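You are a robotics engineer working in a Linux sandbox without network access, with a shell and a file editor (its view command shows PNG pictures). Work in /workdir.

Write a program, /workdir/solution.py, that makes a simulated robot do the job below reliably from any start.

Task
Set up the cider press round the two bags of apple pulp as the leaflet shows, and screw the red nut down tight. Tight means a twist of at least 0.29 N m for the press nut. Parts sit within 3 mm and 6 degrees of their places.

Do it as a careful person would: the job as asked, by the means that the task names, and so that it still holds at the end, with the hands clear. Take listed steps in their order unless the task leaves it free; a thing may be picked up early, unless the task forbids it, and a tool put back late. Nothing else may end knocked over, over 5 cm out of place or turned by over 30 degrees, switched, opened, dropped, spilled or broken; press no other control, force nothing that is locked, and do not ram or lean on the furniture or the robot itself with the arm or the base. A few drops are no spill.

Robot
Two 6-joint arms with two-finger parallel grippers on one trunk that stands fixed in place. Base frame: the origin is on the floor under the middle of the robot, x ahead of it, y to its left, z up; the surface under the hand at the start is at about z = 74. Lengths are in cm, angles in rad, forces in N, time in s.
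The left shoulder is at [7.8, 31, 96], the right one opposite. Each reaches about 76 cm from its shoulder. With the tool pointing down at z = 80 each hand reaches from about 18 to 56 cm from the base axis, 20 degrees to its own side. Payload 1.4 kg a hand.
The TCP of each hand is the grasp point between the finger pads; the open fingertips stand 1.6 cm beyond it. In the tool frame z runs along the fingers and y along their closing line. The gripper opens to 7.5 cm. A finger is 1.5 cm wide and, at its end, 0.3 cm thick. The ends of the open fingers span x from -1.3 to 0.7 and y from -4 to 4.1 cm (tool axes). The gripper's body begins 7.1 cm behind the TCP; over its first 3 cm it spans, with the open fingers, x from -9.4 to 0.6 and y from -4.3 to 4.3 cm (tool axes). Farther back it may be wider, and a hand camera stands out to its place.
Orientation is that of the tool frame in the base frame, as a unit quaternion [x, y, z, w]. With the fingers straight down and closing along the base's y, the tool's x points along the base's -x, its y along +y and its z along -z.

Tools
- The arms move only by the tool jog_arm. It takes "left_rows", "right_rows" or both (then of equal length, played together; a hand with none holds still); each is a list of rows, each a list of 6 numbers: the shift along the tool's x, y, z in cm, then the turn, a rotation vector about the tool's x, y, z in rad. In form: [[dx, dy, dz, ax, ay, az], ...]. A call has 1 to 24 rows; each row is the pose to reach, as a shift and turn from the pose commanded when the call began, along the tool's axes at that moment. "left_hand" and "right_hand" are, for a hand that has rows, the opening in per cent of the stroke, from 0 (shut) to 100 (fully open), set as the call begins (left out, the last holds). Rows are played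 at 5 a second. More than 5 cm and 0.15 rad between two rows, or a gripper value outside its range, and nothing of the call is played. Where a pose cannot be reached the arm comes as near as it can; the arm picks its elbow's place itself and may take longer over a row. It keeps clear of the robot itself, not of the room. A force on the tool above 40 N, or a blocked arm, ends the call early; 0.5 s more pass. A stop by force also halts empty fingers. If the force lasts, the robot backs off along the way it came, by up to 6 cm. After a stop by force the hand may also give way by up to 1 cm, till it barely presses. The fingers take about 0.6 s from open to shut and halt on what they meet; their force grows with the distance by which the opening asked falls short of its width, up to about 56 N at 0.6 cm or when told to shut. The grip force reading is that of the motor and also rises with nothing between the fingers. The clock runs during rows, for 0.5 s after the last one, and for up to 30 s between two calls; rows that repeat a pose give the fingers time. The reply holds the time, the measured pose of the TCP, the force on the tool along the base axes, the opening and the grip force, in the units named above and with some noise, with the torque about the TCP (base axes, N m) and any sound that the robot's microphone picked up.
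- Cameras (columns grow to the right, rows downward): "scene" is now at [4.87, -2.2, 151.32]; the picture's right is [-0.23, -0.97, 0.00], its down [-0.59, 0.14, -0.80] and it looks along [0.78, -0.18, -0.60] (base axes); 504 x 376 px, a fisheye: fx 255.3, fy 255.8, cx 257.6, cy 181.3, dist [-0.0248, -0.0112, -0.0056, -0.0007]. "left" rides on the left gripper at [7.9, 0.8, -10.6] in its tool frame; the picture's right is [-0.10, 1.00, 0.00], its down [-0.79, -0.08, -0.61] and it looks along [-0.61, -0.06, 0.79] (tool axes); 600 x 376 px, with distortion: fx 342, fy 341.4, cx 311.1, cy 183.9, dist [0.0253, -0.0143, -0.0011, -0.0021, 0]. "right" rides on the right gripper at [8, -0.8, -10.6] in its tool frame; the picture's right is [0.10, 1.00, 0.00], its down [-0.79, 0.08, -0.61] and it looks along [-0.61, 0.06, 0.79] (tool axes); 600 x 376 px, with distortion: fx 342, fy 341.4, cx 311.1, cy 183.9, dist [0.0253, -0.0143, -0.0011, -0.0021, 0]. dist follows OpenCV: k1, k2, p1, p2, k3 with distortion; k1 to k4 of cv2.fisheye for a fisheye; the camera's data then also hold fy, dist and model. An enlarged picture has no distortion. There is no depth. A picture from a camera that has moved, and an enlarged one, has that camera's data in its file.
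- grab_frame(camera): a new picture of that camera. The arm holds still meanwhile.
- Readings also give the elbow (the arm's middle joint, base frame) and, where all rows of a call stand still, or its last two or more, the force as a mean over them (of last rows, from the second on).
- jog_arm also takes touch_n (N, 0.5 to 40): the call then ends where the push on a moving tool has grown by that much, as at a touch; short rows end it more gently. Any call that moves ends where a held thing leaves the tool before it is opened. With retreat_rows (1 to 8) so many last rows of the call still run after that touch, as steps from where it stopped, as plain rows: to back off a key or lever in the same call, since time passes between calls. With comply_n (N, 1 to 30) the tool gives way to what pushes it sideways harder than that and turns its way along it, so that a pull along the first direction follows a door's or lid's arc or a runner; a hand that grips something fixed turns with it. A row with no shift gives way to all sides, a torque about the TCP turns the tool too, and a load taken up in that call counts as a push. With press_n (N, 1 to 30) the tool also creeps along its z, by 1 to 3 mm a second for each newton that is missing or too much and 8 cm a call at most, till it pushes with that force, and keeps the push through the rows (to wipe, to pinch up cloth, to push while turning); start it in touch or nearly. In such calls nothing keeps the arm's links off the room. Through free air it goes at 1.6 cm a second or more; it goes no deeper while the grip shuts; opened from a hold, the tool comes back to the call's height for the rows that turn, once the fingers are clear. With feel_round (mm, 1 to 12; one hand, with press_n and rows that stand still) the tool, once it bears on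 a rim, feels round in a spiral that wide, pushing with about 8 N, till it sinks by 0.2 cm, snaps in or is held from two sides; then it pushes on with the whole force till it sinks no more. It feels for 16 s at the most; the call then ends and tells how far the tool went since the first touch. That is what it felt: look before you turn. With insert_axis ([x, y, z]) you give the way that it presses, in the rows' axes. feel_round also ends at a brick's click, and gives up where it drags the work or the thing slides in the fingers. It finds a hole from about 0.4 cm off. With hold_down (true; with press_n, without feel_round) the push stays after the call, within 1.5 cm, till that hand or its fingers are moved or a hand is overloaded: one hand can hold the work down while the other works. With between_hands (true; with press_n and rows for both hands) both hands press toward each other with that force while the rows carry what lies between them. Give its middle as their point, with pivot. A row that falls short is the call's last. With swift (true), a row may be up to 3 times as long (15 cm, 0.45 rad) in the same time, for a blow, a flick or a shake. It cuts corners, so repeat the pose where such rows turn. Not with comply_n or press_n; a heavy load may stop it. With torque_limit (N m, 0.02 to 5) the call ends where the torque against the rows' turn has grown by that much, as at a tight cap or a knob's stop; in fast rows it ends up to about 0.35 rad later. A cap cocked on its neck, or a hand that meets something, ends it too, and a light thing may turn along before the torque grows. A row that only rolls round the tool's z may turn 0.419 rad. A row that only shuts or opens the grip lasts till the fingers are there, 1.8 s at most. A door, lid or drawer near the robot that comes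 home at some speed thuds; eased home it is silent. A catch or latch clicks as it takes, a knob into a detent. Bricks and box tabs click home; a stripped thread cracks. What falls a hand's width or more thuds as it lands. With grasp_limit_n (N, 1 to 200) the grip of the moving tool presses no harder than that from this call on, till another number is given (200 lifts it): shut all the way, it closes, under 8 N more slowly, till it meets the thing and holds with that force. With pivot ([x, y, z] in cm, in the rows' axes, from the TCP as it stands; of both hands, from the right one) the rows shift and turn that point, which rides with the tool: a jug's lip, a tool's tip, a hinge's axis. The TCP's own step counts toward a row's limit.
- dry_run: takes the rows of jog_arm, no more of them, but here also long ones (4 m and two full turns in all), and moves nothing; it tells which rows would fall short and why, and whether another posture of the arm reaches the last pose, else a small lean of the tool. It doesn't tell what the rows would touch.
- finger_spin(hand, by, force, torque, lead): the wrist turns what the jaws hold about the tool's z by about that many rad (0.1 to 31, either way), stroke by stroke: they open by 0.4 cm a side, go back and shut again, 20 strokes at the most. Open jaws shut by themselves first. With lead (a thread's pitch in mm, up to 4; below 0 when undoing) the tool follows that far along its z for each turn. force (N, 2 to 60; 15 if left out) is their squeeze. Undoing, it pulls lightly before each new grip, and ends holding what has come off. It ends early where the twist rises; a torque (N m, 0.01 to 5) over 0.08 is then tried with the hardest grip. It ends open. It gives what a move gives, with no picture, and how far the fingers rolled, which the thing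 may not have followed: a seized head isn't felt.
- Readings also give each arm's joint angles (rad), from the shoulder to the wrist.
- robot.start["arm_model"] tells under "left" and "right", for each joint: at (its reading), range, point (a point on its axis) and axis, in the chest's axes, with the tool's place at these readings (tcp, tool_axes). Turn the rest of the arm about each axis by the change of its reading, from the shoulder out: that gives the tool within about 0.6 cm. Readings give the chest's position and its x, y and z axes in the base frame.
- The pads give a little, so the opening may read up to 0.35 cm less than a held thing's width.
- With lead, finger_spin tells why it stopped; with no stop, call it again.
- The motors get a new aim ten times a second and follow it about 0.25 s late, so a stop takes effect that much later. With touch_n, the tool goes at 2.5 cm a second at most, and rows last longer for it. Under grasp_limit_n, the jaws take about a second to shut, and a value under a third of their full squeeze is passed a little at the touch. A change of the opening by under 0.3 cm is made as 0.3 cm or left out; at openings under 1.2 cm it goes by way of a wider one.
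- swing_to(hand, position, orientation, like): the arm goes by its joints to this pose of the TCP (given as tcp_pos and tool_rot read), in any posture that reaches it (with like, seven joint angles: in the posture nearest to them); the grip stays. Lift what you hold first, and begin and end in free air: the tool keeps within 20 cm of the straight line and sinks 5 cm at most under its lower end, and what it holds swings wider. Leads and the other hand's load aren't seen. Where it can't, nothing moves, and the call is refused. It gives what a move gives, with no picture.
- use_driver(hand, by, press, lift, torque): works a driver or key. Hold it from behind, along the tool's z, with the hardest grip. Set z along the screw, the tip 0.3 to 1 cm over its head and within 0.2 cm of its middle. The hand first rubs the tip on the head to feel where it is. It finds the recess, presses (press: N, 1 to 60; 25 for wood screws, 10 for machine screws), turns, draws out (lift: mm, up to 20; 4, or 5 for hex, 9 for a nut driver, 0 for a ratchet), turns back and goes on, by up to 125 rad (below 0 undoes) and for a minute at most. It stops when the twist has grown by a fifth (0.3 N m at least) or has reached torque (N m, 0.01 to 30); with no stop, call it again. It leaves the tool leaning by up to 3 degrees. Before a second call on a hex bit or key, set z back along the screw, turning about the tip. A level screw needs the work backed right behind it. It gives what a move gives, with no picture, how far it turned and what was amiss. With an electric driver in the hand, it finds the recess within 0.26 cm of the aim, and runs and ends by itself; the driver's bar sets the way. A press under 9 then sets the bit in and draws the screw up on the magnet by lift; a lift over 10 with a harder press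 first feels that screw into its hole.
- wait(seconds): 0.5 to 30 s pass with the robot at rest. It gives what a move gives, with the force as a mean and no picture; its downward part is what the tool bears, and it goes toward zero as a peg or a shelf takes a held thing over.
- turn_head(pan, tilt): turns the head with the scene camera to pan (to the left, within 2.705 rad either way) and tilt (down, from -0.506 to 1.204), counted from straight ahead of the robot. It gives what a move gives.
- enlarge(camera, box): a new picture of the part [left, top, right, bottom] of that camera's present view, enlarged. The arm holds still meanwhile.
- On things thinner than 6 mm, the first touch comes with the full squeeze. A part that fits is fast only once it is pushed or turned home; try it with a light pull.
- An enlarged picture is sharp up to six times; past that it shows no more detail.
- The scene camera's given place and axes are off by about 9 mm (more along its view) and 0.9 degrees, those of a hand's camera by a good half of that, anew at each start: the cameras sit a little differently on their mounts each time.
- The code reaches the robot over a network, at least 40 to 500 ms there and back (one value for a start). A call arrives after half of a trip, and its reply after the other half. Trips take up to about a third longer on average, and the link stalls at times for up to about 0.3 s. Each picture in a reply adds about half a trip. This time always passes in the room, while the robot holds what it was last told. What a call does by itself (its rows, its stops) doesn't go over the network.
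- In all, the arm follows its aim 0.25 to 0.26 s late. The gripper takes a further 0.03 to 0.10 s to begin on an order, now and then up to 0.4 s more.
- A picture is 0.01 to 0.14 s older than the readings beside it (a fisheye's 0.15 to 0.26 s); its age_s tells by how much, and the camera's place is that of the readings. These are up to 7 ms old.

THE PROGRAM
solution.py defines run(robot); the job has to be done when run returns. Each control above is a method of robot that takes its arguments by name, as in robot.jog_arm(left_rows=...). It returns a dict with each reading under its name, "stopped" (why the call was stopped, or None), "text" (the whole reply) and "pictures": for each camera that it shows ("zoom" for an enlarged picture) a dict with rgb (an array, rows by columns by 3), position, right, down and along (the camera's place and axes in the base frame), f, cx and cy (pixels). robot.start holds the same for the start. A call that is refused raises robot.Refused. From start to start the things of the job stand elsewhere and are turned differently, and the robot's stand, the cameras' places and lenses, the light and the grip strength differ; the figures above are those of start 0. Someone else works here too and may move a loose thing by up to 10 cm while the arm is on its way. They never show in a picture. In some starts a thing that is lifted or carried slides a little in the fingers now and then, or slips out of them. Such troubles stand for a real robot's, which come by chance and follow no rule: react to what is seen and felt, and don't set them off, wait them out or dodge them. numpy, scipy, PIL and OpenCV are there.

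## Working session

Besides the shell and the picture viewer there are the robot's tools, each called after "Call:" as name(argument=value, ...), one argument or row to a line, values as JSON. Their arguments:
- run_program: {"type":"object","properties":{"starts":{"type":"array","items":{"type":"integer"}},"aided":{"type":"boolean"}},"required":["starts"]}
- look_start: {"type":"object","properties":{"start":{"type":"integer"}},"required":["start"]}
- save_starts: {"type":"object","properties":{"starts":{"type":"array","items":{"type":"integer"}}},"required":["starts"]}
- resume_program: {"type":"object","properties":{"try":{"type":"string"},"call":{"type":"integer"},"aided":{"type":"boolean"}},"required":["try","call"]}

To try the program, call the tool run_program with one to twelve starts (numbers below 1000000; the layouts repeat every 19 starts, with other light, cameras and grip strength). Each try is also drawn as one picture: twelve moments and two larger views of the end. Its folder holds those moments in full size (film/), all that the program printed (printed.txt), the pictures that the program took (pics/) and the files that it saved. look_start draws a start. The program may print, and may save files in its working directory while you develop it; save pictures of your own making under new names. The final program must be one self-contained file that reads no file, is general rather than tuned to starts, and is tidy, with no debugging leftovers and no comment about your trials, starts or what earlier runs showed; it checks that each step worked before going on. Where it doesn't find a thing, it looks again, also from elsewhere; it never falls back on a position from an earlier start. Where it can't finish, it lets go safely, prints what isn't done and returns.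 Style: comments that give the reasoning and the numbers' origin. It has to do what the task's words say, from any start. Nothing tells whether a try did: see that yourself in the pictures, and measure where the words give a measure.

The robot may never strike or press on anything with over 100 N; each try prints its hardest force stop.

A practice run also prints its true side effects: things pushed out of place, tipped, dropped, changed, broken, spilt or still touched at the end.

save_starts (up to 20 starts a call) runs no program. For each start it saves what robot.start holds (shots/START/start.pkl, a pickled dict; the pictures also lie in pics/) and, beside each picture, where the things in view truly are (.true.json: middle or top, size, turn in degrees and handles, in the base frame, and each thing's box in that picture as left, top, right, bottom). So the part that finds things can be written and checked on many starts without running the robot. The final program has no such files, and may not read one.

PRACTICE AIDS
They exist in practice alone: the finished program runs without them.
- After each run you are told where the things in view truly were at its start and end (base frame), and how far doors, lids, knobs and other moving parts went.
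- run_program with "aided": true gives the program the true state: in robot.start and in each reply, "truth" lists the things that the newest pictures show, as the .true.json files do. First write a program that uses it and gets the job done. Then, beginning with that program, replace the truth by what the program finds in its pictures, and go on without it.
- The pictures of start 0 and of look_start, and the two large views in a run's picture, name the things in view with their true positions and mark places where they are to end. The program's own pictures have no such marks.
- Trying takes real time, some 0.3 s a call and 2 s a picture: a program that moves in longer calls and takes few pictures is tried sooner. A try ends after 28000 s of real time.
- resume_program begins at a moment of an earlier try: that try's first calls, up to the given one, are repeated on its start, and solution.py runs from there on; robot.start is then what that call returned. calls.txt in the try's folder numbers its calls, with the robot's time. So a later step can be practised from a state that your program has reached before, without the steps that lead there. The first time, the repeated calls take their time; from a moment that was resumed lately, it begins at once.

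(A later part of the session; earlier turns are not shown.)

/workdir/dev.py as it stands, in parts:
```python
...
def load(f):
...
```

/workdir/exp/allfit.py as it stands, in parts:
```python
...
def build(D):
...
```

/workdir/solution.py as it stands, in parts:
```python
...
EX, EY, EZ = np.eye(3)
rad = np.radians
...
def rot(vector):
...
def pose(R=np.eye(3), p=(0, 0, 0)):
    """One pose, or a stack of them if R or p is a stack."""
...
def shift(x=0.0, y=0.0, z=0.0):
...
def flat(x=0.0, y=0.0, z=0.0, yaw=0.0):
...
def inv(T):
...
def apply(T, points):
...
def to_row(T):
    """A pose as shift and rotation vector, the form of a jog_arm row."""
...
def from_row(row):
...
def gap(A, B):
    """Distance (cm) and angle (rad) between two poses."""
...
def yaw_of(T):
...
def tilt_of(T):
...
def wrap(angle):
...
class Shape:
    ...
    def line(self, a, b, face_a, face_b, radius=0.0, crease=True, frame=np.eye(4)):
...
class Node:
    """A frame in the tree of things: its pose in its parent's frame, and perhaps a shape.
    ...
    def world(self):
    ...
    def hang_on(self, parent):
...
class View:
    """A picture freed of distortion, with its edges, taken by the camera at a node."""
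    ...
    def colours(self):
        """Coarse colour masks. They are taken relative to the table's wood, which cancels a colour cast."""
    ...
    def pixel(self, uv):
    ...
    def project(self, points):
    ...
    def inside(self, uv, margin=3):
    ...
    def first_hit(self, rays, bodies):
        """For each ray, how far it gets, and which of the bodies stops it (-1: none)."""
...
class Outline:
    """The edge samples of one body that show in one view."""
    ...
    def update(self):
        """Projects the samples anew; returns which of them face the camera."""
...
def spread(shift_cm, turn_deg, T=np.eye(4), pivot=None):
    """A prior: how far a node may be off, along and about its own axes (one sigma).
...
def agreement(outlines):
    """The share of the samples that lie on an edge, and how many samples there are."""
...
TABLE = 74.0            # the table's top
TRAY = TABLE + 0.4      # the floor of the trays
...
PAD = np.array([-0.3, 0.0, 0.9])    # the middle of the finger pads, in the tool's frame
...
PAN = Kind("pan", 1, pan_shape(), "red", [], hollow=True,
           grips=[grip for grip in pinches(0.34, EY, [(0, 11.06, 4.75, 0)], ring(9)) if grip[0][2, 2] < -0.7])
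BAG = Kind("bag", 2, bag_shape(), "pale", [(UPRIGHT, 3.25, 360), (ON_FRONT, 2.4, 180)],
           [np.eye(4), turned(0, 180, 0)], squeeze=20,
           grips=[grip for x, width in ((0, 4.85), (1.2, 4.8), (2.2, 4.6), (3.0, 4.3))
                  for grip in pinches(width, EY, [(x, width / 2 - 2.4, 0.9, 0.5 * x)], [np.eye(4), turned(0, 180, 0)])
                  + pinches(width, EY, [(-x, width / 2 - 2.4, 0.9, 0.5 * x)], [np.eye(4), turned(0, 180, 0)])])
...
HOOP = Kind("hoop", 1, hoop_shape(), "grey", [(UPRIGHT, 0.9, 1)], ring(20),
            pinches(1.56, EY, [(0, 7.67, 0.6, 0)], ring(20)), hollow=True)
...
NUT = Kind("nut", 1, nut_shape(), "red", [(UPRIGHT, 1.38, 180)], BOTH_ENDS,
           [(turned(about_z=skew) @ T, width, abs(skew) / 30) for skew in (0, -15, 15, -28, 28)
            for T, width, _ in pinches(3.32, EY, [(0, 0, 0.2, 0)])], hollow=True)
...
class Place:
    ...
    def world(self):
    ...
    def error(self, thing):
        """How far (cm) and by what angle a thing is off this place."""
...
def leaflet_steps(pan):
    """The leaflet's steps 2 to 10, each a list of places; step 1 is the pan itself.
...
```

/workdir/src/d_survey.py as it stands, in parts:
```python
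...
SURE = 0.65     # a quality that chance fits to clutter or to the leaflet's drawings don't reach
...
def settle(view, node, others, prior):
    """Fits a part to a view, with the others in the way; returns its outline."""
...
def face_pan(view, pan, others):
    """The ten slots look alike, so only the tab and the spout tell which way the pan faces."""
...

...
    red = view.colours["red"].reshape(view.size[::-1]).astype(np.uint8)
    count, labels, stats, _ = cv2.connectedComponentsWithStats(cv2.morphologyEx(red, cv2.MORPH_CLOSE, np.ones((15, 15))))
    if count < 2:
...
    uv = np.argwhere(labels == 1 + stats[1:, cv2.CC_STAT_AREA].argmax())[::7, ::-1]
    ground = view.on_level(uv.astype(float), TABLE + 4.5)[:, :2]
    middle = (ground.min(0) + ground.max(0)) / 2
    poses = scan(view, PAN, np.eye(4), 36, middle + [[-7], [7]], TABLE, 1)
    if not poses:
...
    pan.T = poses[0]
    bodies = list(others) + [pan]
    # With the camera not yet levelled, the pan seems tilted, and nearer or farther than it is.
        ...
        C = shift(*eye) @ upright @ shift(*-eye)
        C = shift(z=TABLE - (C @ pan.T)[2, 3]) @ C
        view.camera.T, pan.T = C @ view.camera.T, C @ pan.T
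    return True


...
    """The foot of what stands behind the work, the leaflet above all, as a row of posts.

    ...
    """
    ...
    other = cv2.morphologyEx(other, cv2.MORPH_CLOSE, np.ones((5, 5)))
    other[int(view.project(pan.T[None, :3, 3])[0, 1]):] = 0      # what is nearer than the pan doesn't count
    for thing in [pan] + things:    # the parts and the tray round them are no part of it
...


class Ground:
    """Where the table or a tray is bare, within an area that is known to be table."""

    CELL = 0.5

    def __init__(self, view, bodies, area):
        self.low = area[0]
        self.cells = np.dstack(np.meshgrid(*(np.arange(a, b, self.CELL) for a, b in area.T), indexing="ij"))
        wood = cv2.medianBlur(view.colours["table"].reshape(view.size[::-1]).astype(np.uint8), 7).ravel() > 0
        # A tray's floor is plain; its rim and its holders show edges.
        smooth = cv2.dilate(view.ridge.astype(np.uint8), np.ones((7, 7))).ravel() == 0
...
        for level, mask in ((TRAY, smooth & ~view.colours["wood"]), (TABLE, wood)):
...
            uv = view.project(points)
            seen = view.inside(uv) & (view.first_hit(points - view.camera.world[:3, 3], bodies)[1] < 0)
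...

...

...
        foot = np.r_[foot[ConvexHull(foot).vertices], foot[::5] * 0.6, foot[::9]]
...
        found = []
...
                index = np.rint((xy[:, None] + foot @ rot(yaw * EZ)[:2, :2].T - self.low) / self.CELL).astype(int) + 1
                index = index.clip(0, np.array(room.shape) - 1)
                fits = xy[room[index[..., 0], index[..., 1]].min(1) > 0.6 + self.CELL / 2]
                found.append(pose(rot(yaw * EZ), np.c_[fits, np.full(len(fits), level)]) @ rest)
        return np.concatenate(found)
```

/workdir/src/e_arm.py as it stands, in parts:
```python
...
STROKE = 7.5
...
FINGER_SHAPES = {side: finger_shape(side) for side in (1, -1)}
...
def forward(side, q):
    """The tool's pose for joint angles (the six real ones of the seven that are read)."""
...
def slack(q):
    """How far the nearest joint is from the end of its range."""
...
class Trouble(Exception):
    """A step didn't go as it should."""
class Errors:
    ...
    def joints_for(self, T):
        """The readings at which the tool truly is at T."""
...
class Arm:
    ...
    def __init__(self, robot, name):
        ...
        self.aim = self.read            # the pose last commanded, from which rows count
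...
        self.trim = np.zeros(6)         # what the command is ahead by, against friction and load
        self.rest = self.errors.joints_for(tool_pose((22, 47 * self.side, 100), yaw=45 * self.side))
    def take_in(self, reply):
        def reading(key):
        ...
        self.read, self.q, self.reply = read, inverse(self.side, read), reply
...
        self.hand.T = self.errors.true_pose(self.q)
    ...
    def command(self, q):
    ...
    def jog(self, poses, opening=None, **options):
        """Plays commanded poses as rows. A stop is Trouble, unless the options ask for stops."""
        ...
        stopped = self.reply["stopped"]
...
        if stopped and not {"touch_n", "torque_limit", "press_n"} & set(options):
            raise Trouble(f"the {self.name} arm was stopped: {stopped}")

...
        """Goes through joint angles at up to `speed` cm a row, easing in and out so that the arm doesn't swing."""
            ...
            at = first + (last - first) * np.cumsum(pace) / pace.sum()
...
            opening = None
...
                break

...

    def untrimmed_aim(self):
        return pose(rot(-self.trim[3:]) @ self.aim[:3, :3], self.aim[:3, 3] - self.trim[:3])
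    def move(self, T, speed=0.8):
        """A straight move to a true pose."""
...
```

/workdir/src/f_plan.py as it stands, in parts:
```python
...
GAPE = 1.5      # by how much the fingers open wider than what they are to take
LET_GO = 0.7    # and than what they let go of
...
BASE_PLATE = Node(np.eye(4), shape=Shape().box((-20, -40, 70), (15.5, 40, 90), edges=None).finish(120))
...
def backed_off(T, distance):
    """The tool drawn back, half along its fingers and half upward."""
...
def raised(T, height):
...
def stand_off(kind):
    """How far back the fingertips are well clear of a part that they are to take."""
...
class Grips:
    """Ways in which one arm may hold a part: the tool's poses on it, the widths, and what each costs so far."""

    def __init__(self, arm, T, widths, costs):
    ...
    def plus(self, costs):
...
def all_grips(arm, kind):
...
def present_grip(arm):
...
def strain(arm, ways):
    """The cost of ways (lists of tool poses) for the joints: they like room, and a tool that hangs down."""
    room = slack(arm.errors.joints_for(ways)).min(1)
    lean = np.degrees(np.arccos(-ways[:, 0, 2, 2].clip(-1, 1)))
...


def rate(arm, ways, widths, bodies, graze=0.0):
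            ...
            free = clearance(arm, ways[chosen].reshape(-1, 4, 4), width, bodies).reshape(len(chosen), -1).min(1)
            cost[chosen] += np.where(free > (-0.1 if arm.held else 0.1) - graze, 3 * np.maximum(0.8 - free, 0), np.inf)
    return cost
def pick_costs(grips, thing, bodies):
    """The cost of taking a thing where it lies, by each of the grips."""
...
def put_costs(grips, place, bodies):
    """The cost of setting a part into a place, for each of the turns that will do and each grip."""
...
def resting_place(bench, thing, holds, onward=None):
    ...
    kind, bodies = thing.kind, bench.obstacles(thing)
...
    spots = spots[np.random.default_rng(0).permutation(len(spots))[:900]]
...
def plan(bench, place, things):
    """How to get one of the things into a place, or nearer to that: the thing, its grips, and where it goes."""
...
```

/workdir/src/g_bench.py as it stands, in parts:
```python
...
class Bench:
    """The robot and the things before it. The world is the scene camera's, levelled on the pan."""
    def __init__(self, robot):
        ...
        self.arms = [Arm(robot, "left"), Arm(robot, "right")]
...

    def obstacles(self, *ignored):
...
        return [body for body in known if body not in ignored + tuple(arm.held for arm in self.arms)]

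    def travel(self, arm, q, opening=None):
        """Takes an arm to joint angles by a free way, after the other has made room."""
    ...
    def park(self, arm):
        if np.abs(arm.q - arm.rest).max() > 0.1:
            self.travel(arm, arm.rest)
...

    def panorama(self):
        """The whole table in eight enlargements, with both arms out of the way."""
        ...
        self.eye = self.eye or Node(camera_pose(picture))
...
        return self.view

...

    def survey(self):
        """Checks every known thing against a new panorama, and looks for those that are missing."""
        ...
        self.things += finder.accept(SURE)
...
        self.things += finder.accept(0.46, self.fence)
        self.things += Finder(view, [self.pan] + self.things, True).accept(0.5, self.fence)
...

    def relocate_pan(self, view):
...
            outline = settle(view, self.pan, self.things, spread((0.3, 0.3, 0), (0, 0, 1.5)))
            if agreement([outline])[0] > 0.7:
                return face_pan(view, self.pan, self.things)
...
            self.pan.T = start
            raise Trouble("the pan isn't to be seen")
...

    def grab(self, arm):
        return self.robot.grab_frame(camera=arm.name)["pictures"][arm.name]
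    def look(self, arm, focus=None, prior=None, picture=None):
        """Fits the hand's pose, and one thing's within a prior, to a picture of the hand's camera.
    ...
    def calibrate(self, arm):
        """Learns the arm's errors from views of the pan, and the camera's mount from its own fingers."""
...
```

View /workdir/pics/m.png

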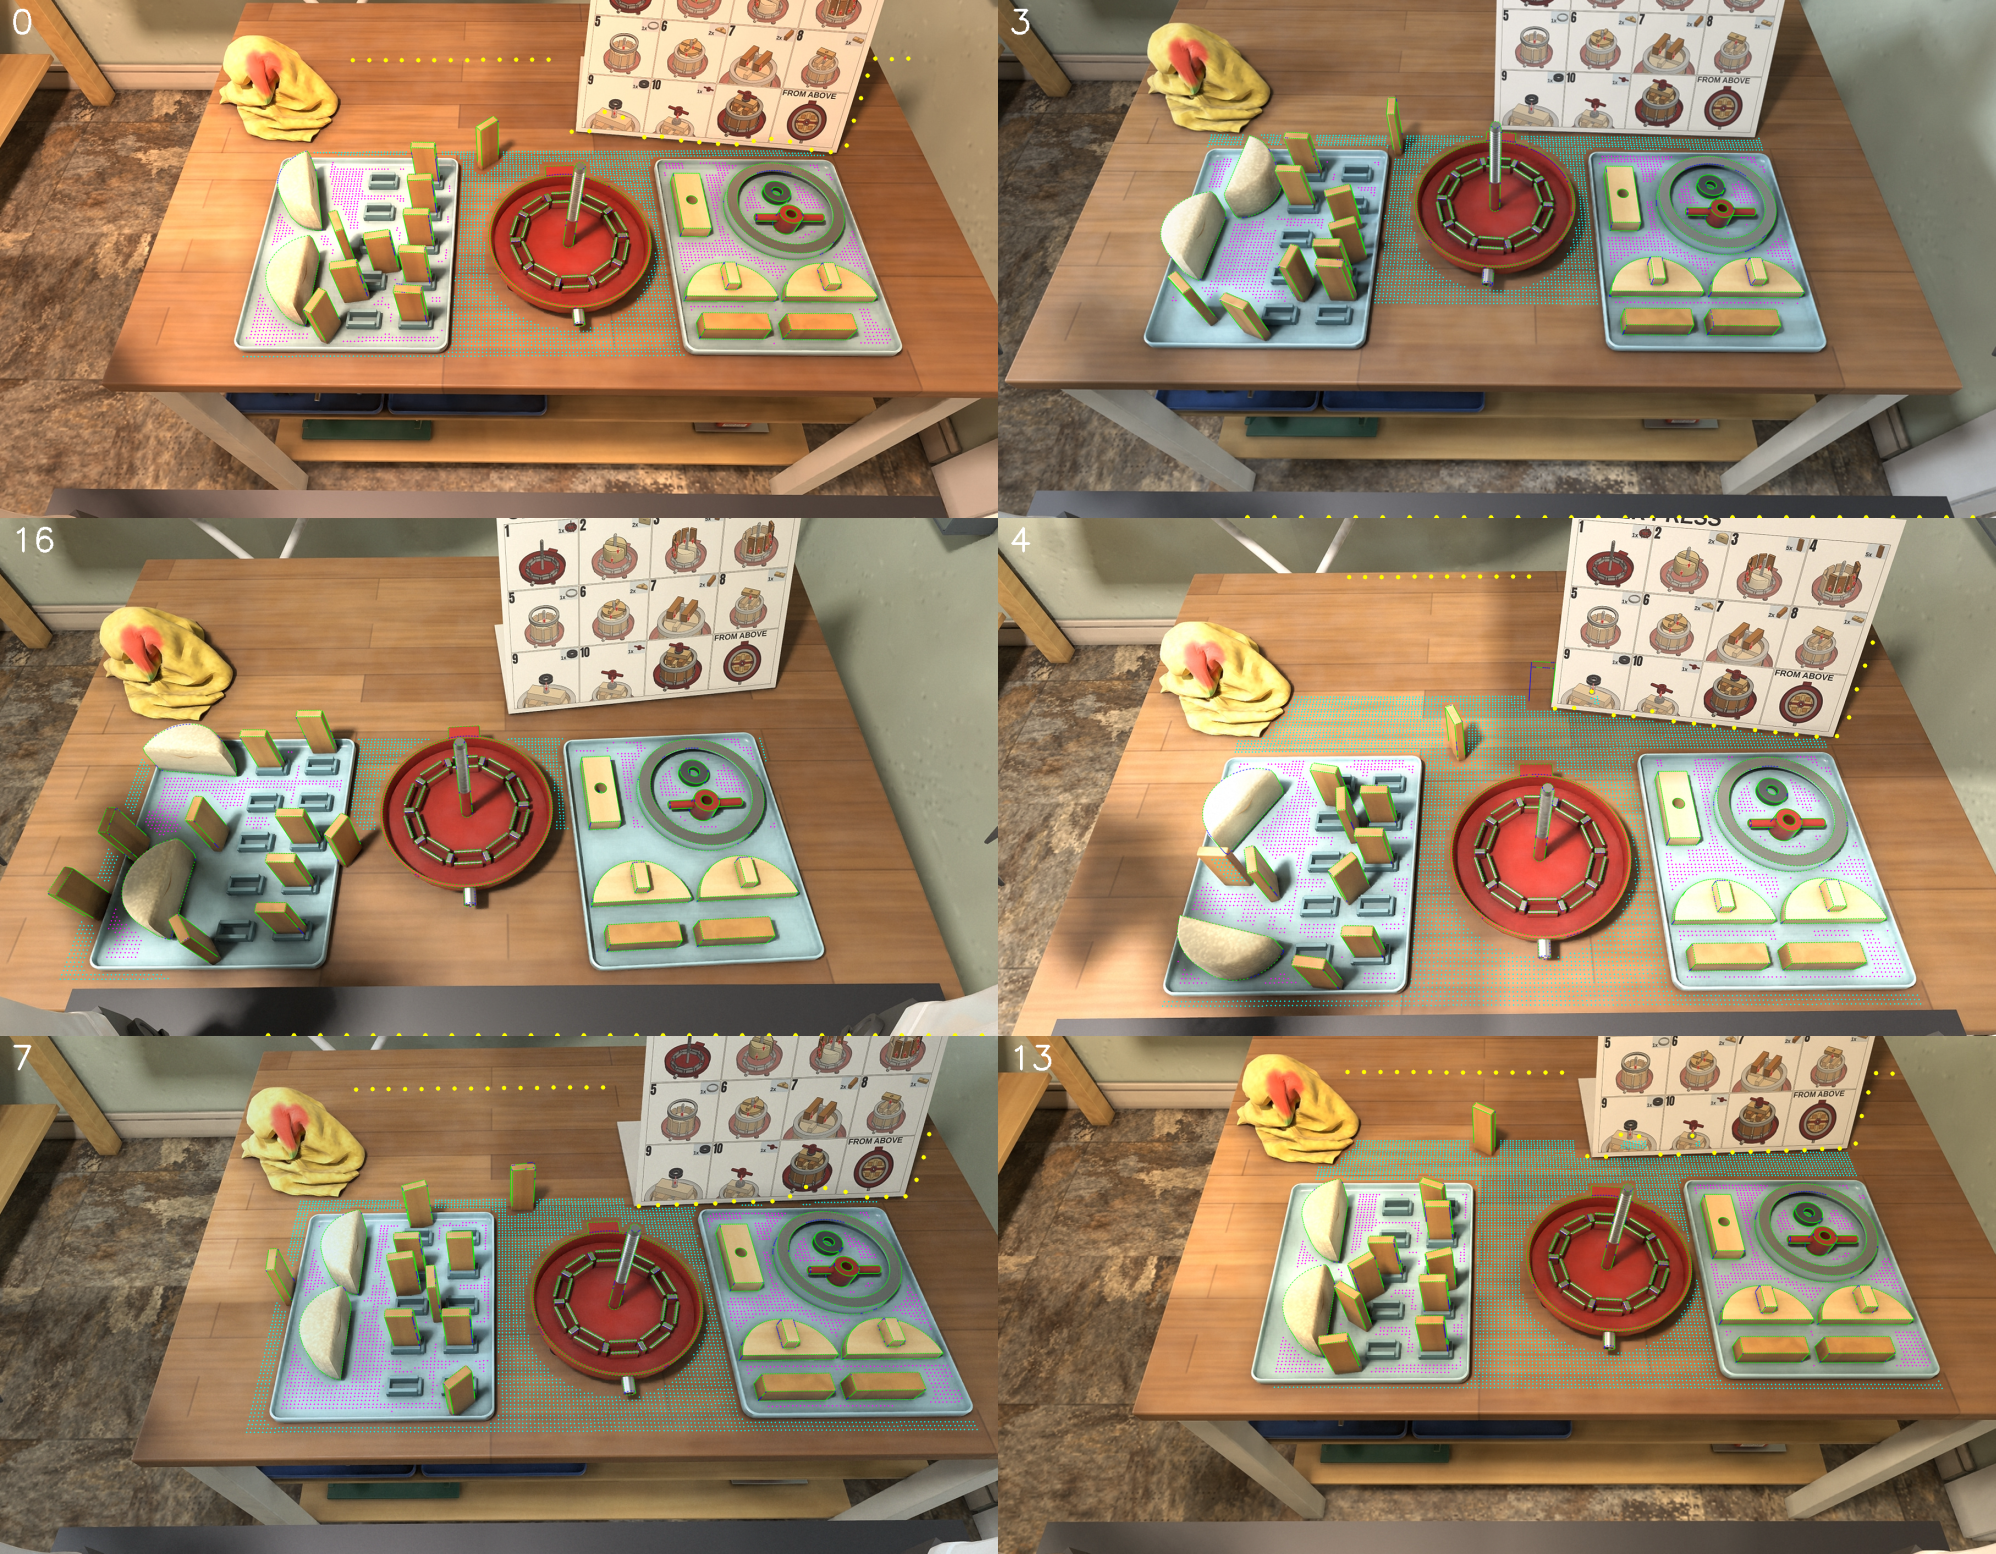

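```bash
cd /workdir && python3 - <<'E'
import re
def sub(f,a,b,n=1):
    s=open(f).read(); assert s.count(a)>=1,(f,a); open(f,'w').write(s.replace(a,b) if n==0 else s.replace(a,b,n))
f='src/d_survey.py'
sub(f,'''def find_pan(view, others=(), level_camera=False):
    """The pan, from the largest red patch; None if its outline doesn't fit there."""''','''def find_pan(view, pan, others, level_camera):
    """Moves the pan, with what is in it, to the largest red patch; tells whether its outline fits there."""''')
sub(f,'''    if count < 2:
        return None''','''    if count < 2:
        return False''')
sub(f,'''        return None
    pan = Node(poses[0], kind=PAN)
''','''        return False
    pan.T = poses[0]
''')
sub(f,'''< 0.55:
        return None''','''< 0.55:
        return False''')
sub(f,'''C @ pan.T
    return pan
''','''C @ pan.T
    return True
''')
sub(f,'def find_fence(view, things):','def find_fence(view, pan, things):')
sub(f,'''    for thing in things:    # the parts''','''    other[int(view.project(pan.T[None, :3, 3])[0, 1]):] = 0      # nor is anything nearer than the pan
    for thing in [pan] + things:    # the parts''')
sub(f,"# nor is anything nearer than the pan","# what is nearer than the pan doesn't count")
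s=open(f).read(); i=s.index('class Ground:')
s=s[:i]+'''class Ground:
    """Where the table or a tray is bare, within an area that is known to be table."""

    CELL = 0.5

    def __init__(self, view, bodies, area):
        self.low = area[0]
        self.cells = np.dstack(np.meshgrid(*(np.arange(a, b, self.CELL) for a, b in area.T), indexing="ij"))
        wood = cv2.medianBlur(view.colours["table"].reshape(view.size[::-1]).astype(np.uint8), 7).ravel() > 0
        # A tray's floor is plain; its rim and its holders show edges.
        smooth = cv2.dilate(view.ridge.astype(np.uint8), np.ones((7, 7))).ravel() == 0
        self.bare = {}
        for level, mask in ((TRAY, smooth & ~view.colours["wood"]), (TABLE, wood)):
            points = self.points(level)
            uv = view.project(points)
            seen = view.inside(uv) & (view.first_hit(points - view.camera.world[:3, 3], bodies)[1] < 0)
            self.bare[level] = seen & mask[view.pixel(uv)]

    def points(self, level):
        return np.dstack([self.cells, np.full(self.cells.shape[:2], level)]).reshape(-1, 3)

    def spots(self, thing):
        """The poses in which a thing would stand on bare ground with 0.6 cm to spare."""
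        rest, period = thing.kind.rests[0]
        foot = apply(rest, thing.kind.points)[:, :2]
        foot = np.r_[foot[ConvexHull(foot).vertices], foot[::5] * 0.6, foot[::9]]
        xy = self.cells[::2, ::2].reshape(-1, 2)
        # The ground that it covers now is bare too once it is lifted, unless it stands in a holder.
        own = thing.shape.distance(apply(inv(thing.world), self.points(TRAY + 1))) < 0.9
        own &= thing.parent is None and not thing.kind.sunk
        found = []
        for level, bare in self.bare.items():
            bare = (bare | (own & (level == TRAY))).reshape(self.cells.shape[:2])
            room = cv2.distanceTransform(np.pad(bare, 1).astype(np.uint8), cv2.DIST_L2, 5) * self.CELL
            for yaw in rad(np.arange(0, period, 15)):
                index = np.rint((xy[:, None] + foot @ rot(yaw * EZ)[:2, :2].T - self.low) / self.CELL).astype(int) + 1
                index = index.clip(0, np.array(room.shape) - 1)
                fits = xy[room[index[..., 0], index[..., 1]].min(1) > 0.6 + self.CELL / 2]
                found.append(pose(rot(yaw * EZ), np.c_[fits, np.full(len(fits), level)]) @ rest)
        return np.concatenate(found)
'''
open(f,'w').write(s)

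f='src/e_arm.py'
sub(f,"def follow(self, path, speed=3.0, opening=None):","def follow(self, path, speed=3.0, opening=None, **options):")
sub(f,'''            self.jog(self.command(np.column_stack([np.interp(at, effort, joint) for joint in dense.T])), opening)
            opening = None
''','''            rows = self.command(np.column_stack([np.interp(at, effort, joint) for joint in dense.T]))
            self.jog(rows, opening, **options)
            opening = None
            if self.reply["stopped"]:
                break
''')
sub(f,'''        self.trim = np.zeros(6)         # what''','''        self.adrift = True              # whether that pose is only guessed, as at the start and after a stop
        self.trim = np.zeros(6)         # what''')
sub(f,'''        self.aim = self.read if stopped else poses[-1]
''','''        self.aim, self.adrift = (self.read, True) if stopped else (poses[-1], self.adrift)
''')
sub(f,'''    def untrimmed_aim(self):''','''    def swing_home(self):
        """Of all moves, only this one names its pose outright; so it makes the commanded pose known again."""
        home = forward(self.side, self.rest)
        self.take_in(self.robot.swing_to(hand=self.name, position=home[:3, 3].tolist(),
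                                         orientation=Rotation.from_matrix(home[:3, :3]).as_quat().tolist(),
                                         like=self.reply[f"{self.name}_joint angles"]))
        self.aim, self.adrift, self.trim = home, False, np.zeros(6)

    def untrimmed_aim(self):''')
sub(f,'''        self.width, self.force = float(reading("gripper_width")), reading("force")''','''        self.width, self.force, self.moment = float(reading("gripper_width")), reading("force"), reading("moment")''')

f='src/f_plan.py'
sub(f,'''    """Ways in which one arm may hold a part: the tool's poses on it, the widths, and what each costs so far."""
''','''    """Ways in which one arm may hold a part: the tool's poses on it, the widths, and what each costs so far."""
''')
sub(f,'''    room = slack(arm.errors.joints_for(ways)).min(1)
    lean = np.degrees(np.arccos(-ways[:, 0, 2, 2].clip(-1, 1)))
    return np.where((room > 0.05) & (lean < 75), 6 * np.maximum(0.3 - room, 0) + (lean / 45) ** 2, np.inf)
''','''    room = slack(arm.errors.joints_for(ways)).min(1)
    lean = np.degrees(np.arccos(-ways[:, 0, 2, 2].clip(-1, 1)))
    # A grip never comes out quite as planned, so the limits are eased once the part is in the hand.
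    return np.where(room > (0.015 if arm.held else 0.05), 6 * np.maximum(0.3 - room, 0) + (lean / 45) ** 2, np.inf)
''')
sub(f,"np.where(free > 0.1 - graze, 3","np.where(free > (-0.1 if arm.held else 0.1) - graze, 3")
sub(f,"spots = bench.ground.spots(kind)","spots = bench.ground().spots(thing)")

f='src/g_bench.py'
sub(f,'''        self.eye = self.view = self.pan = self.fence = self.area = self.ground = None
        self.things = []
''','''        self.eye = self.view = self.fence = self.area = None
        self.pan = Node(np.eye(4), kind=PAN)
        self.things, self.phantoms = [], []
        self.changed = True     # whether anything was moved since the last panorama
''')
sub(f,'''        known = [BASE_PLATE, self.fence, self.pan] + self.things
        return [body for body in known if body and body not''','''        known = [BASE_PLATE] + ([self.fence, self.pan] + self.things if self.fence else [])
        return [body for body in known if body not''')
sub(f,'''            self.travel(arm, arm.rest)

''','''            self.travel(arm, arm.rest)
        if arm.adrift:
            arm.swing_home()

''')
sub(f,'''        self.view = View(picture, self.eye)
        return self.view
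''','''        self.view, self.changed = View(picture, self.eye), False
        return self.view

    def ground(self):
        view = self.panorama() if self.changed else self.view
        return Ground(view, self.obstacles(), self.area)
''')
sub(f,'''        self.fence = find_fence(view, [self.pan] + self.things)
''','''        self.fence = find_fence(view, self.pan, self.things)
        finder.trials = [node for node in finder.trials if all(gap(node.T, T)[0] > 2 for T in self.phantoms)]
''')
sub(f,'''        self.ground = Ground(view, [self.pan, self.fence] + self.things, self.area)
''','')
s=open(f).read(); i=s.index('    def relocate_pan'); j=s.index('    def grab')
s=s[:i]+'''    def relocate_pan(self, view):
        start, first = self.pan.T, self.pan.doubt is None
        if not first:
            outline = settle(view, self.pan, self.things, spread((0.3, 0.3, 0), (0, 0, 1.5)))
            if agreement([outline])[0] > 0.7:
                return face_pan(view, self.pan, self.things)
        if not find_pan(view, self.pan, self.things, level_camera=first):
            self.pan.T = start
            raise Trouble("the pan isn't to be seen")
        self.pan.doubt = spread((0.04, 0.04, 0), (0, 0, 0.15))

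'''+s[j:]
open(f,'w').write(s)
E
cat > src/h_work.py <<'E'


# --------------------------------------------------------------------------
# Taking a part and setting it into a place
# --------------------------------------------------------------------------

def grasp(bench, thing, grips):
    """Closes the fingers on a thing by the best of the grips; returns the thing's pose in the hand."""
    arm, kind, grip, width = grips.arm, thing.kind, grips.T[0], grips.widths[0]
    opening = min(width + GAPE, STROKE)

    def target(back):
        return backed_off(thing.world @ grip, back)

    bench.travel(arm, arm.errors.joints_for(target(stand_off(kind))), opening)
    for back, extra in ((stand_off(kind), spread((0.3, 0.3, 0), (0, 0, 3), thing.world)), (2.0, np.zeros((6, 0)))):
        arm.move(target(back))
        arm.settle(target(back), 0.25)
        if bench.look(arm, thing, np.c_[thing.doubt, extra])[0] < 0.55:
            if thing.quality < SURE:
                bench.phantoms.append(thing.T)
            raise Trouble(f"the {kind.name} isn't where it was seen")
        thing.quality = 1.0
    bench.changed = True
    for back, within in ((0.5, 0.15), (0.0, 0.1)):
        arm.move(target(back), 0.5)
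        arm.settle(target(back), within, tries=3)
    hold = inv(arm.hand.T) @ thing.world
    arm.grip(0, kind.squeeze)
    if abs(arm.width - width) > 0.6:
        thing.stigma += 1
        arm.grip(opening)
        arm.move(target(stand_off(kind)))
        raise Trouble(f"the fingers didn't close on the {kind.name}")
    # The pads square the part up and centre it; along their faces it stays as it was.
    return from_row(to_row(hold @ grip) * [1, 0, 1, 0, 1, 0]) @ inv(grip)


def pick(bench, thing, grips):
    """Takes a thing and lifts it clear."""
    arm = grips.arm
    thing.T = grasp(bench, thing, grips)
    thing.parent, thing.doubt, arm.held = arm.hand, None, thing
    arm.move(raised(arm.hand.T, 3.0), 0.6)


def check_hold(bench, arm):
    """Looks how the held thing lies in the fingers, and where the hand is."""
    thing = arm.held
    loose = 3 if thing.kind in (BAG, HOOP) else 1
    usual = spread((0.15, 0.04 * loose, 0.15), (0.5 * loose, 1.2 * loose, 0.5 * loose), thing.T, PAD)
    slid = spread((0.5, 0.1, 0.6), (loose, 6, loose), thing.T, PAD)
    picture = bench.grab(arm)
    for prior in (usual if thing.doubt is None else np.c_[thing.doubt, 0.4 * usual], slid):
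        share, rest = bench.look(arm, thing, prior, picture)
        if share > 0.6:
            break
    else:
        raise Trouble(f"the {thing.kind.name} isn't in the fingers as it was")
    if rest < 0.55:
        raise Trouble("the press isn't where it was seen")


def foot_of(arm):
    """The middle of the held thing's underside, in the hand's frame."""
    points = apply(arm.held.T, arm.held.kind.points)
    heights = points @ arm.hand.T[2, :3]
    return points[heights < heights.min() + 0.5].mean(0)


def lower(arm, target, end, entry):
    """Creeps down until the hand is `end` over the target or is held up; returns its height.

    The arm is soft: 4.5 mm more lag than in free air is a push of a few newtons, and
    that ends it. It steers only down to `entry`, from where the part is led.
    """
    foot = foot_of(arm)
    start = height = aim = -arm.miss(target, foot)[2]
    lag = 0.35      # what friction may add when the arm sets out
    while height > end and height - aim < lag + 0.45:
        step = 0.25 if min(start - height, height - end) < 0.9 else 0.5
        aim -= step
        arm.follow([arm.errors.joints_for(raised(target, aim))], 0.4)
        miss = arm.miss(target, foot)
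        moved, height = height + miss[2], -miss[2]
        if moved > 0.6 * step:
            lag = max(height - aim, 0)
            arm.trim[:2] += 0.7 * miss[:2] * (height > entry)
    return height


def wiggle(arm, target, height):
    """Rubs the held thing in ever wider circles, pushing lightly; tells whether it has slipped in."""
    foot = foot_of(arm)
    angles = np.linspace(0, 2 * np.pi, 9)
    for radius in (0.3, 0.5, 0.7):
        circle = pose(p=np.c_[radius * np.cos(angles), radius * np.sin(angles), np.full(9, height - 0.6)])
        arm.follow(arm.errors.joints_for(np.r_[circle, [shift(z=height - 0.6)]] @ target), 0.25)
        if -arm.miss(target, foot)[2] < height - 0.25:
            return True
    return False


def seat(bench, arm, place):
    """Brings the held thing into a place, still holding it."""
    thing, costs = arm.held, put_costs(present_grip(arm), place, bench.obstacles())[:, 0]
    if not np.isfinite(costs.min()):
        raise Trouble(f"the {thing.kind.name} is held so that it can't be set down there")
    goal = place.turns[costs.argmin()]

    def target(offset=(0, 0, 0)):
        return place.world @ shift(*offset) @ goal @ inv(thing.T)

    bench.travel(arm, arm.errors.joints_for(target(place.way_in[0])))
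    arm.settle(target(place.way_in[0]), 0.2, foot_of(arm))
    check_hold(bench, arm)
    bench.changed = True
    hover = place.way_in[-1]
    entry = hover[2] - 0.4 if place.guided else -np.inf
    for _ in range(3):
        arm.move(target(hover), 0.6)
        arm.settle(target(hover), 0.15, foot_of(arm))
        check_hold(bench, arm)
        arm.settle(target(hover), 0.06, foot_of(arm), 8)
        # Trays and the table differ by 4 mm, so a part that is only set down is lowered until it is felt to stand.
        end = place.drop - (0.1 if place.base else 0.7)
        height = lower(arm, target(), end, entry)
        if height > place.drop + 0.45 and place.base and wiggle(arm, target(), height):
            height = lower(arm, target(), end, np.inf)
        if height < place.drop + (0.45 if place.base else 0.8):
            return goal
    arm.move(target(hover))
    raise Trouble(f"the {thing.kind.name} doesn't go down into its place")


def let_go(arm, base, back):
    """Opens the fingers a little and draws them back."""
    if arm.held:
        arm.held.hang_on(base)
    # The command is eased to where the hand is, or the arm would spring when the fingers open.
    arm.follow([arm.q], 0.4)
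    arm.held = None
    arm.grip(min(arm.width + LET_GO + 0.1, STROKE))
    start = arm.hand.T
    arm.move(backed_off(start, 1.5), 0.4)
    arm.move(backed_off(start, back))


def put(bench, arm, place):
    """Sets the held thing into a place, lets go, and looks where it has come to rest."""
    thing = arm.held
    goal = seat(bench, arm, place)
    let_go(arm, place.base, stand_off(thing.kind))
    thing.T, thing.doubt, place.thing = place.T @ goal, spread(0.15, 1.5), thing
    picture = bench.grab(arm)
    for prior in (spread((0.2, 0.2, 0.15), (1, 1, 2), thing.world), spread(0.7, 7)):
        if bench.look(arm, thing, prior, picture)[0] > 0.6:
            return
    raise Trouble(f"the {thing.kind.name} didn't stay where it was put")


# --------------------------------------------------------------------------
# Moving the pan, and screwing the nut down
# --------------------------------------------------------------------------

WITHIN_REACH = 48.5     # with the spindle farther out than this, the places behind it can't be reached
TIGHT = 0.45            # N m; the task asks for 0.29, and the reading is only good to about 0.1


def draw_pan_near(bench):
    """Slides the pan towards the robot by its rim; pulled by the spindle, it would tip."""
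    pan = bench.pan
    # Its feet stand 9 cm from the spindle, and the table goes on for a little beyond the known area.
    goal = shift(max(WITHIN_REACH - 1.5, bench.area[0, 0] + 8) - pan.T[0, 3]) @ pan.T
    options = []
    for arm in bench.arms:
        grips = all_grips(arm, PAN)
        site = (pan.T @ grips.T)[:, :2, 3] - pan.T[:2, 3]
        aside = np.abs(np.arctan2(site[:, 1], -site[:, 0]))     # pulled off its middle, it swings round
        options.append(grips.plus(5 * aside + pick_costs(grips, pan, bench.obstacles())
                                  + pick_costs(grips, Node(goal, kind=PAN), bench.obstacles(pan))))
    grips = min(options, key=lambda grips: grips.cost)
    if not np.isfinite(grips.cost):
        raise Trouble("no hand can draw the pan near")
    arm, hold = grips.arm, grasp(bench, pan, grips)
    target = shift(goal[0, 3] - pan.T[0, 3]) @ arm.hand.T
    arm.move(target, 0.5)
    for _ in range(2):      # the arm gives by centimetres before the pan follows
        arm.trim[:2] += arm.miss(target, PAD)[:2].clip(-3, 3)
        arm.follow([arm.errors.joints_for(target)], 0.4)
    arm.trim[:2] = 0
    moved = arm.hand.T @ hold
    pan.T = flat(*moved[:2, 3], TABLE, yaw_of(moved))
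    let_go(arm, None, 5.0)
    bench.survey()


def best_stroke(bench, nut):
    """The grip on the nut that allows the longest turn clockwise, and that turn (rad)."""
    angles = rad(np.arange(0, 201, 10))
    turned_nut = nut.world @ pose(rot(-angles[:, None] * EZ))
    options = []
    for arm in bench.arms:
        grips = all_grips(arm, NUT)
        grips = grips.plus(pick_costs(grips, nut, bench.obstacles()))
        if len(grips.T):
            T = turned_nut @ grips.T[:, None]
            free = slack(arm.errors.joints_for(T)) > 0.07
            free &= slack(arm.errors.joints_for(backed_off(T, stand_off(NUT)))) > 0.03
            arcs = angles[np.cumprod(free, axis=1).sum(1).clip(1) - 1]
            idle = np.abs(arm.q - arm.rest).max() < 0.1     # changing hands takes time
            costs = 0.3 * grips.costs - np.minimum(arcs, np.pi) + 0.5 * idle
            k = costs.argmin()
            options.append((costs[k], Grips(arm, grips.T[[k]], grips.widths[[k]], costs[[k]]), min(arcs[k], np.pi)))
    if not options or min(options, key=lambda option: option[0])[2] < 0.3:
        raise Trouble("no hand can turn the nut")
    return min(options, key=lambda option: option[0])[1:]


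def turn_nut(bench, nut):
    """Gives the nut one stroke; returns by how much it turned (rad), and the twist at the end."""
    grips, arc = best_stroke(bench, nut)
    arm, hold = grips.arm, grasp(bench, nut, grips)
    hold = inv(arm.hand.T) @ nut.world
    start, angle, before, twist = nut.world, 0.0, arm.moment[2], 0.0
    for goal in np.linspace(0, arc, int(arc / 0.55) + 2)[1:]:
        # A light push makes the thread take, and lets the hand follow the nut down.
        sunk = (arm.hand.T @ hold)[2, 3] - start[2, 3] - 0.35
        path = shift(z=sunk) @ start @ pose(rot(-np.linspace(angle, goal, 5)[1:, None] * EZ)) @ inv(hold)
        arm.follow(arm.errors.joints_for(path), 1.0, torque_limit=TIGHT)
        angle, twist = goal, arm.moment[2] - before
        print("   turn %.2f" % goal, arm.miss(path[-1], hold[:3, 3]), arm.force, arm.moment, arm.reply["stopped"])
        if arm.reply["stopped"]:
            break
    now = arm.hand.T @ hold
    nut.place(shift(z=now[2, 3] - start[2, 3]) @ start @ flat(yaw=yaw_of(inv(start) @ now)))
    nut.doubt, stopped = spread((0.03, 0.03, 0.15), (0.3, 0.3, 4)), arm.reply["stopped"]
    let_go(arm, None, stand_off(NUT))
    return -wrap(yaw_of(inv(start) @ now) + np.pi / 2) + np.pi / 2, bool(stopped)
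E
cat > src/i_job.py <<'E'


# --------------------------------------------------------------------------
# The job
# --------------------------------------------------------------------------

class Job:
    """Works through the leaflet. After any trouble it takes stock and goes on from what it then sees."""

    def __init__(self, robot):
        self.bench = Bench(robot)
        self.steps = leaflet_steps(self.bench.pan)
        self.calibrated, self.tight = False, False

    def do(self):
        self.persist(self.prepare)
        for step in self.steps:
            # The far places come first, as the hand has to reach over the near ones.
            for place in sorted(step, key=lambda place: -place.world[0, 3]):
                self.persist(self.fill, place)
        self.persist(self.tighten)

    def persist(self, action, *arguments):
        for tries_left in range(7, -1, -1):
            try:
                if tries_left < 7:
                    self.recover()
                return action(*arguments)
            except (Trouble, self.bench.robot.Refused) as trouble:
                print(f"Trouble: {trouble}")
                if not tries_left:
                    raise

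    def recover(self):
        bench = self.bench
        for arm in bench.arms:
            if arm.held and arm.width < arm.held.kind.widths.min() - 0.6:
                bench.things.remove(arm.held)   # it has slipped out; the survey looks for it
                arm.held = None
        bench.survey()

    def prepare(self):
        bench = self.bench
        if not self.calibrated:
            bench.survey()
            for arm in bench.arms:
                bench.calibrate(arm)
            self.calibrated = True
        if bench.pan.T[0, 3] > WITHIN_REACH and bench.pan.T[0, 3] > bench.area[0, 0] + 9.5:
            draw_pan_near(bench)

    def fill(self, place):
        """Gets a part into a place, by way of a resting place if need be."""
        bench, corrections = self.bench, 0
        for _ in range(6):
            if place.thing:
                distance, angle = place.error(place.thing)
                print("  placed", place.kind.name, "%.2f cm %.1f deg" % (distance, np.degrees(angle)))
                if (distance < 0.25 + 0.1 * corrections and angle < rad(5)) or place.kind is NUT or True:
                    return
                corrections += 1
            things = [arm.held for arm in bench.arms if arm.held] or [place.thing] * bool(place.thing) \
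                or bench.loose(place.kind)
            if not things:
                raise Trouble(f"a {place.kind.name} is missing")
            thing, grips, goal = plan(bench, place, things)
            print("plan", place.kind.name, grips.arm.name, "%.1f" % grips.cost, thing.world[:3, 3], "->", goal.world[:3, 3], goal is place)
            if thing.quality < SURE and bench.changed:
                bench.survey()      # with fewer things in the way, a doubtful one shows better
                continue
            if not grips.arm.held:
                pick(bench, thing, grips)
                place.thing = None
            put(bench, grips.arm, goal)
        raise Trouble(f"the {place.kind.name} doesn't get into its place")

    def tighten(self):
        nut = self.steps[-1][0].thing
        for _ in range(40):
            angle, stopped = turn_nut(self.bench, nut)
            print("stroke %.2f" % angle, stopped, nut.T[:3, 3])
            if stopped and angle < 0.3:
                self.tight = True
                return
        raise Trouble("the nut doesn't get tight")

    def leave(self):
        for arm in self.bench.arms:
            self.bench.park(arm)


def run(robot):
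    job = Job(robot)
    try:
        job.do()
    except (Trouble, robot.Refused) as trouble:
        print(f"Not finished: {trouble}")
    job.leave()
E
cat > exp/dbg.py <<'E'
import pickle, time, io, base64, zlib, traceback
np.set_printoptions(precision=2,suppress=True,linewidth=190)
_count=[0]; _calls=[0]; _log=open('log.txt','w'); _print=print
def print(*a,**k):
    _print(*a,**k,file=_log,flush=True)
    if a and isinstance(a[0],str) and a[0][:1].isupper(): _print(*a,**k)
class _Robot:
    def __init__(s,r): s.r=r; s.start=r.start; s.Refused=r.Refused
    def __getattr__(s,n):
        f=getattr(s.r,n)
        def g(**k):
            _calls[0]+=1; r=f(**k)
            if r.get('stopped') or 'heard' in r['text'].lower() or 'sound' in r['text'].lower(): print('  !! call',_calls[0],n,r.get('stopped'),'|',[l for l in r['text'].splitlines() if not l.startswith(('left_','right_','chest','clock','head'))])
            return r
        return g
def _draw(view,outlines,s=1.5):
    im=cv2.resize(view.rgb,None,fx=s,fy=s,interpolation=cv2.INTER_CUBIC)
    for o in outlines:
        if not len(o.index): continue
        for uv,n,f in zip(o.uv,o.normals,o.found()):
            p=(uv+0.5)*s-0.5; t=np.array([n[1],-n[0]])*1.2
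            cv2.line(im,tuple(np.int32((p-t)*16)),tuple(np.int32((p+t)*16)),(0,255,0) if f else (0,0,255),1,cv2.LINE_AA,4)
    return im
def _note(self,arm,view,focus,share,rest,means,cov):
    _count[0]+=1; bodies=[self.pan]+self.things+arm.parts
    cv2.imwrite('L%03d.jpg'%_count[0],_draw(view,[Outline(view,b,bodies) for b in bodies])[...,::-1],[1,85])
    k=[1,1,1,57.3,57.3,57.3]
    print('  L%d c%d t%.0f'%(_count[0],_calls[0],arm.reply['clock']),arm.name[0],'%.2f %.2f'%(share,rest),'hand',to_row(inv(means[arm.hand])@arm.hand.T)*k,*((focus.kind.name,to_row(inv(means[focus])@focus.T)*k,np.sqrt(np.diag(cov[focus]))[:3]) if focus else ()))
Bench.note=_note
_survey=Bench.survey
def _s(self):
    t=time.process_time()
    try: _survey(self)
    finally:
        _count[0]+=1; b=[self.pan]+self.things
        if self.view: cv2.imwrite('L%03d.jpg'%_count[0],_draw(self.view,[Outline(self.view,x,b) for x in b],1)[...,::-1],[1,85])
        print('  L%d c%d survey %d things %.0fs'%(_count[0],_calls[0],len(self.things),time.process_time()-t),'pan',self.pan.T[:2,3],'%.1f'%np.degrees(yaw_of(self.pan.T)),'weak',[(x.kind.name,x.world[:3,3].round(),round(x.quality,2)) for x in self.things if x.quality<SURE])
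Bench.survey=_s
def _wrap(name,show):
    f=globals()[name]
    def g(*a,**k):
        r=f(*a,**k); show(r,*a); return r
    globals()[name]=g
_wrap('lower',lambda r,arm,target,end,entry:print('   lower -> %.2f (end %.2f entry %.2f)'%(r,end,entry),arm.miss(target,foot_of(arm))*[1,1,1,57,57,57],arm.force))
_wrap('wiggle',lambda r,arm,target,h:print('   wiggle',r,arm.miss(target,foot_of(arm))[:3]))
_wrap('grasp',lambda r,bench,thing,g:print('   gripped %.2f of %.2f'%(g.arm.width,g.widths[0]),'lean %.0f'%(180-np.degrees(tilt_of(g.arm.hand.T))),to_row(r@g.T[0])*[1,1,1,57,57,57]))
_wrap('put',lambda r,bench,arm,place:print('   rests',min((to_row(inv(place.world)@place.thing.world@t)*[1,1,1,57,57,57] for t in place.turns),key=lambda v:np.abs(v[3:]).sum())))
def _names():
    d={id(v):k for k,v in globals().items() if isinstance(v,(type,Kind,Shape,Node))}
    d.update({id(v.shape):k+'.shape' for k,v in globals().items() if isinstance(v,Kind)})
    d.update({id(v):'FINGER_SHAPES[%d]'%k for k,v in FINGER_SHAPES.items()}); return d
def _dump(job):
    names=_names()
    class P(pickle.Pickler):
        def persistent_id(s,o): return 'robot' if isinstance(o,_Robot) else 'None' if isinstance(o,View) else names.get(id(o))
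    f=io.BytesIO(); R=[a.reply for a in job.bench.arms]
    for a in job.bench.arms: a.reply={k:v for k,v in a.reply.items() if k!='pictures'}
    P(f).dump(job); open('state%04d.bin'%_calls[0],'wb').write(zlib.compress(f.getvalue()))
def _load(data,robot):
    class U(pickle.Unpickler):
        def persistent_load(s,n): return robot if n=='robot' else eval(n,globals())
    job=U(io.BytesIO(zlib.decompress(data))).load(); job.bench.changed=True; return job
_persist=Job.persist
def _p(self,action,*a):
    if not(a and a[0].thing):
        _dump(self); print('== state',_calls[0],action.__name__,a and a[0].kind.name,'real %.0f cpu %.0f'%(time.time()-_t0,time.process_time()))
    return _persist(self,action,*a)
Job.persist=_p; _t0=time.time(); _run=run; _STATE=None; _Job=Job
def run(robot):
    global Job
    robot=_Robot(robot)
    if _STATE:
        job=_load(base64.b64decode(_STATE),robot); _calls[0]=_CALL; _Job.__new__=lambda c,*a:job if a else object.__new__(c); _Job.__init__=lambda s,r:None
    try: _run(robot)
    except Exception: print('Crash',traceback.format_exc())
    print('End calls',_calls[0],'real %.0f cpu %.0f'%(time.time()-_t0,time.process_time()))
E
cat > build.py <<'E'
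import glob,sys,base64
s=''.join(open(f).read() for f in sorted(glob.glob('src/*.py')))
for f in sys.argv[1:]:
    s+='\n\n'+(open(f).read() if f.endswith('.py') else '_STATE=%r; _CALL=%d\n'%(base64.b64encode(open(f,'rb').read()),int(f[-8:-4])))
open('solution.py','w').write(s); compile(s,'solution.py','exec'); print(len(s.splitlines()),'lines')
E
python3 build.py exp/dbg.py; python3 - <<'E'
import pickle
s=pickle.load(open('/workdir/shots/0/start.pkl','rb')); print(s['left_joint angles'], s.keys())
import json,glob
for n in range(19):
    seen={}
    for c in ('scene','left','right'):
        for t in json.load(open(f'/workdir/shots/{n}/pics/000_{c}.true.json'))['things']: seen[(t['name'],tuple(t['centre']))]=t
    T=list(seen.values()); pan=[t for t in T if t['name']=='press pan']
    import numpy as np
    far=[(round(min(np.hypot(t['centre'][0]-6,t['centre'][1]-30*s) for s in (1,-1))),t['name'][:5],[round(x) for x in t['centre'][:2]],round(t['yaw'])) for t in T]
    print(n,pan and (pan[0]['centre'][:2],round(pan[0]['yaw'])),sorted(far)[::-1][:2])
E
```

```text
2237 lines
[-0.497, 0.087, 0.0, 1.712, 1.332, 1.592, -0.494] dict_keys(['stopped', 'text', 'clock', 'left_tcp_pos', 'left_tool_rot', 'left_force', 'left_moment', 'left_gripper_width', 'left_gripper_force', 'left_joint angles', 'left_elbow', 'right_tcp_pos', 'right_tool_rot', 'right_force', 'right_moment', 'right_gripper_width', 'right_gripper_force', 'right_joint angles', 'right_elbow', 'chest position', 'chest axes', 'head pan, tilt', 'pictures', 'arm_model'])
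0 ([51.5, -9.8], -87) [(69, 'oak s', [69, 2], -50), (62, 'oak s', [64, 11], -90)]
1 ([47.8, -0.2], -89) [(53, 'oak s', [59, 27], -92), (51, 'press', [48, 0], -89)]
2 ([38.1, -14.0], -94) [(56, 'oak s', [55, -4], 66), (49, 'oak s', [48, 4], 118)]
3 ([56.7, 0.0], -94) [(67, 'oak s', [71, 15], -177), (59, 'press', [57, 0], -94)]
4 ([37.0, -4.5], -90) [(55, 'oak s', [56, 6], 25), (41, 'oak s', [47, 23], -99)]
5 ([57.0, -8.4], 88) [(63, 'oak s', [68, 15], 73), (62, 'oak s', [64, 11], -90)]
6 ([42.9, 4.4], -92) [(59, 'oak s', [64, 19], 93), (47, 'oak s', [53, 32], -91)]
7 ([46.0, -14.5], -88) [(66, 'oak s', [66, -3], -91), (59, 'oak s', [62, 13], -71)]
8 ([39.7, -0.9], -90) [(59, 'oak s', [62, 13], -37), (46, 'pulp ', [51, 37], -82)]
9 ([46.6, -3.3], -86) [(64, 'oak s', [67, 11], 6), (51, 'oak s', [56, 22], 104)]
10 ([53.2, -6.0], -90) [(58, 'oak s', [62, 13], -164), (53, 'press', [53, -6], -90)]
11 ([46.4, -10.6], -87) [(70, 'oak s', [72, 6], 124), (54, 'oak s', [57, 12], -89)]
12 ([36.4, -11.0], -90) [(56, 'oak s', [55, 1], 49), (43, 'pulp ', [49, 28], -144)]
13 ([51.7, -15.6], -94) [(76, 'oak s', [77, 2], 57), (59, 'oak s', [62, 9], 69)]
14 ([39.0, 1.0], -90) [(52, 'oak s', [55, 12], -170), (44, 'pulp ', [49, 38], -61)]
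15 ([42.1, -7.8], 86) [(49, 'oak s', [53, 15], -91), (45, 'oak s', [50, 18], -90)]
16 ([40.6, 4.7], -87) [(47, 'pulp ', [51, 43], -96), (47, 'oak s', [53, 26], -90)]
17 ([40.3, -2.2], -94) [(62, 'oak s', [65, 11], 13), (48, 'oak s', [54, 23], -91)]
18 ([32.2, -8.6], -88) [(44, 'oak s', [47, 13], -30), (40, 'oak s', [44, 18], -90)]
```

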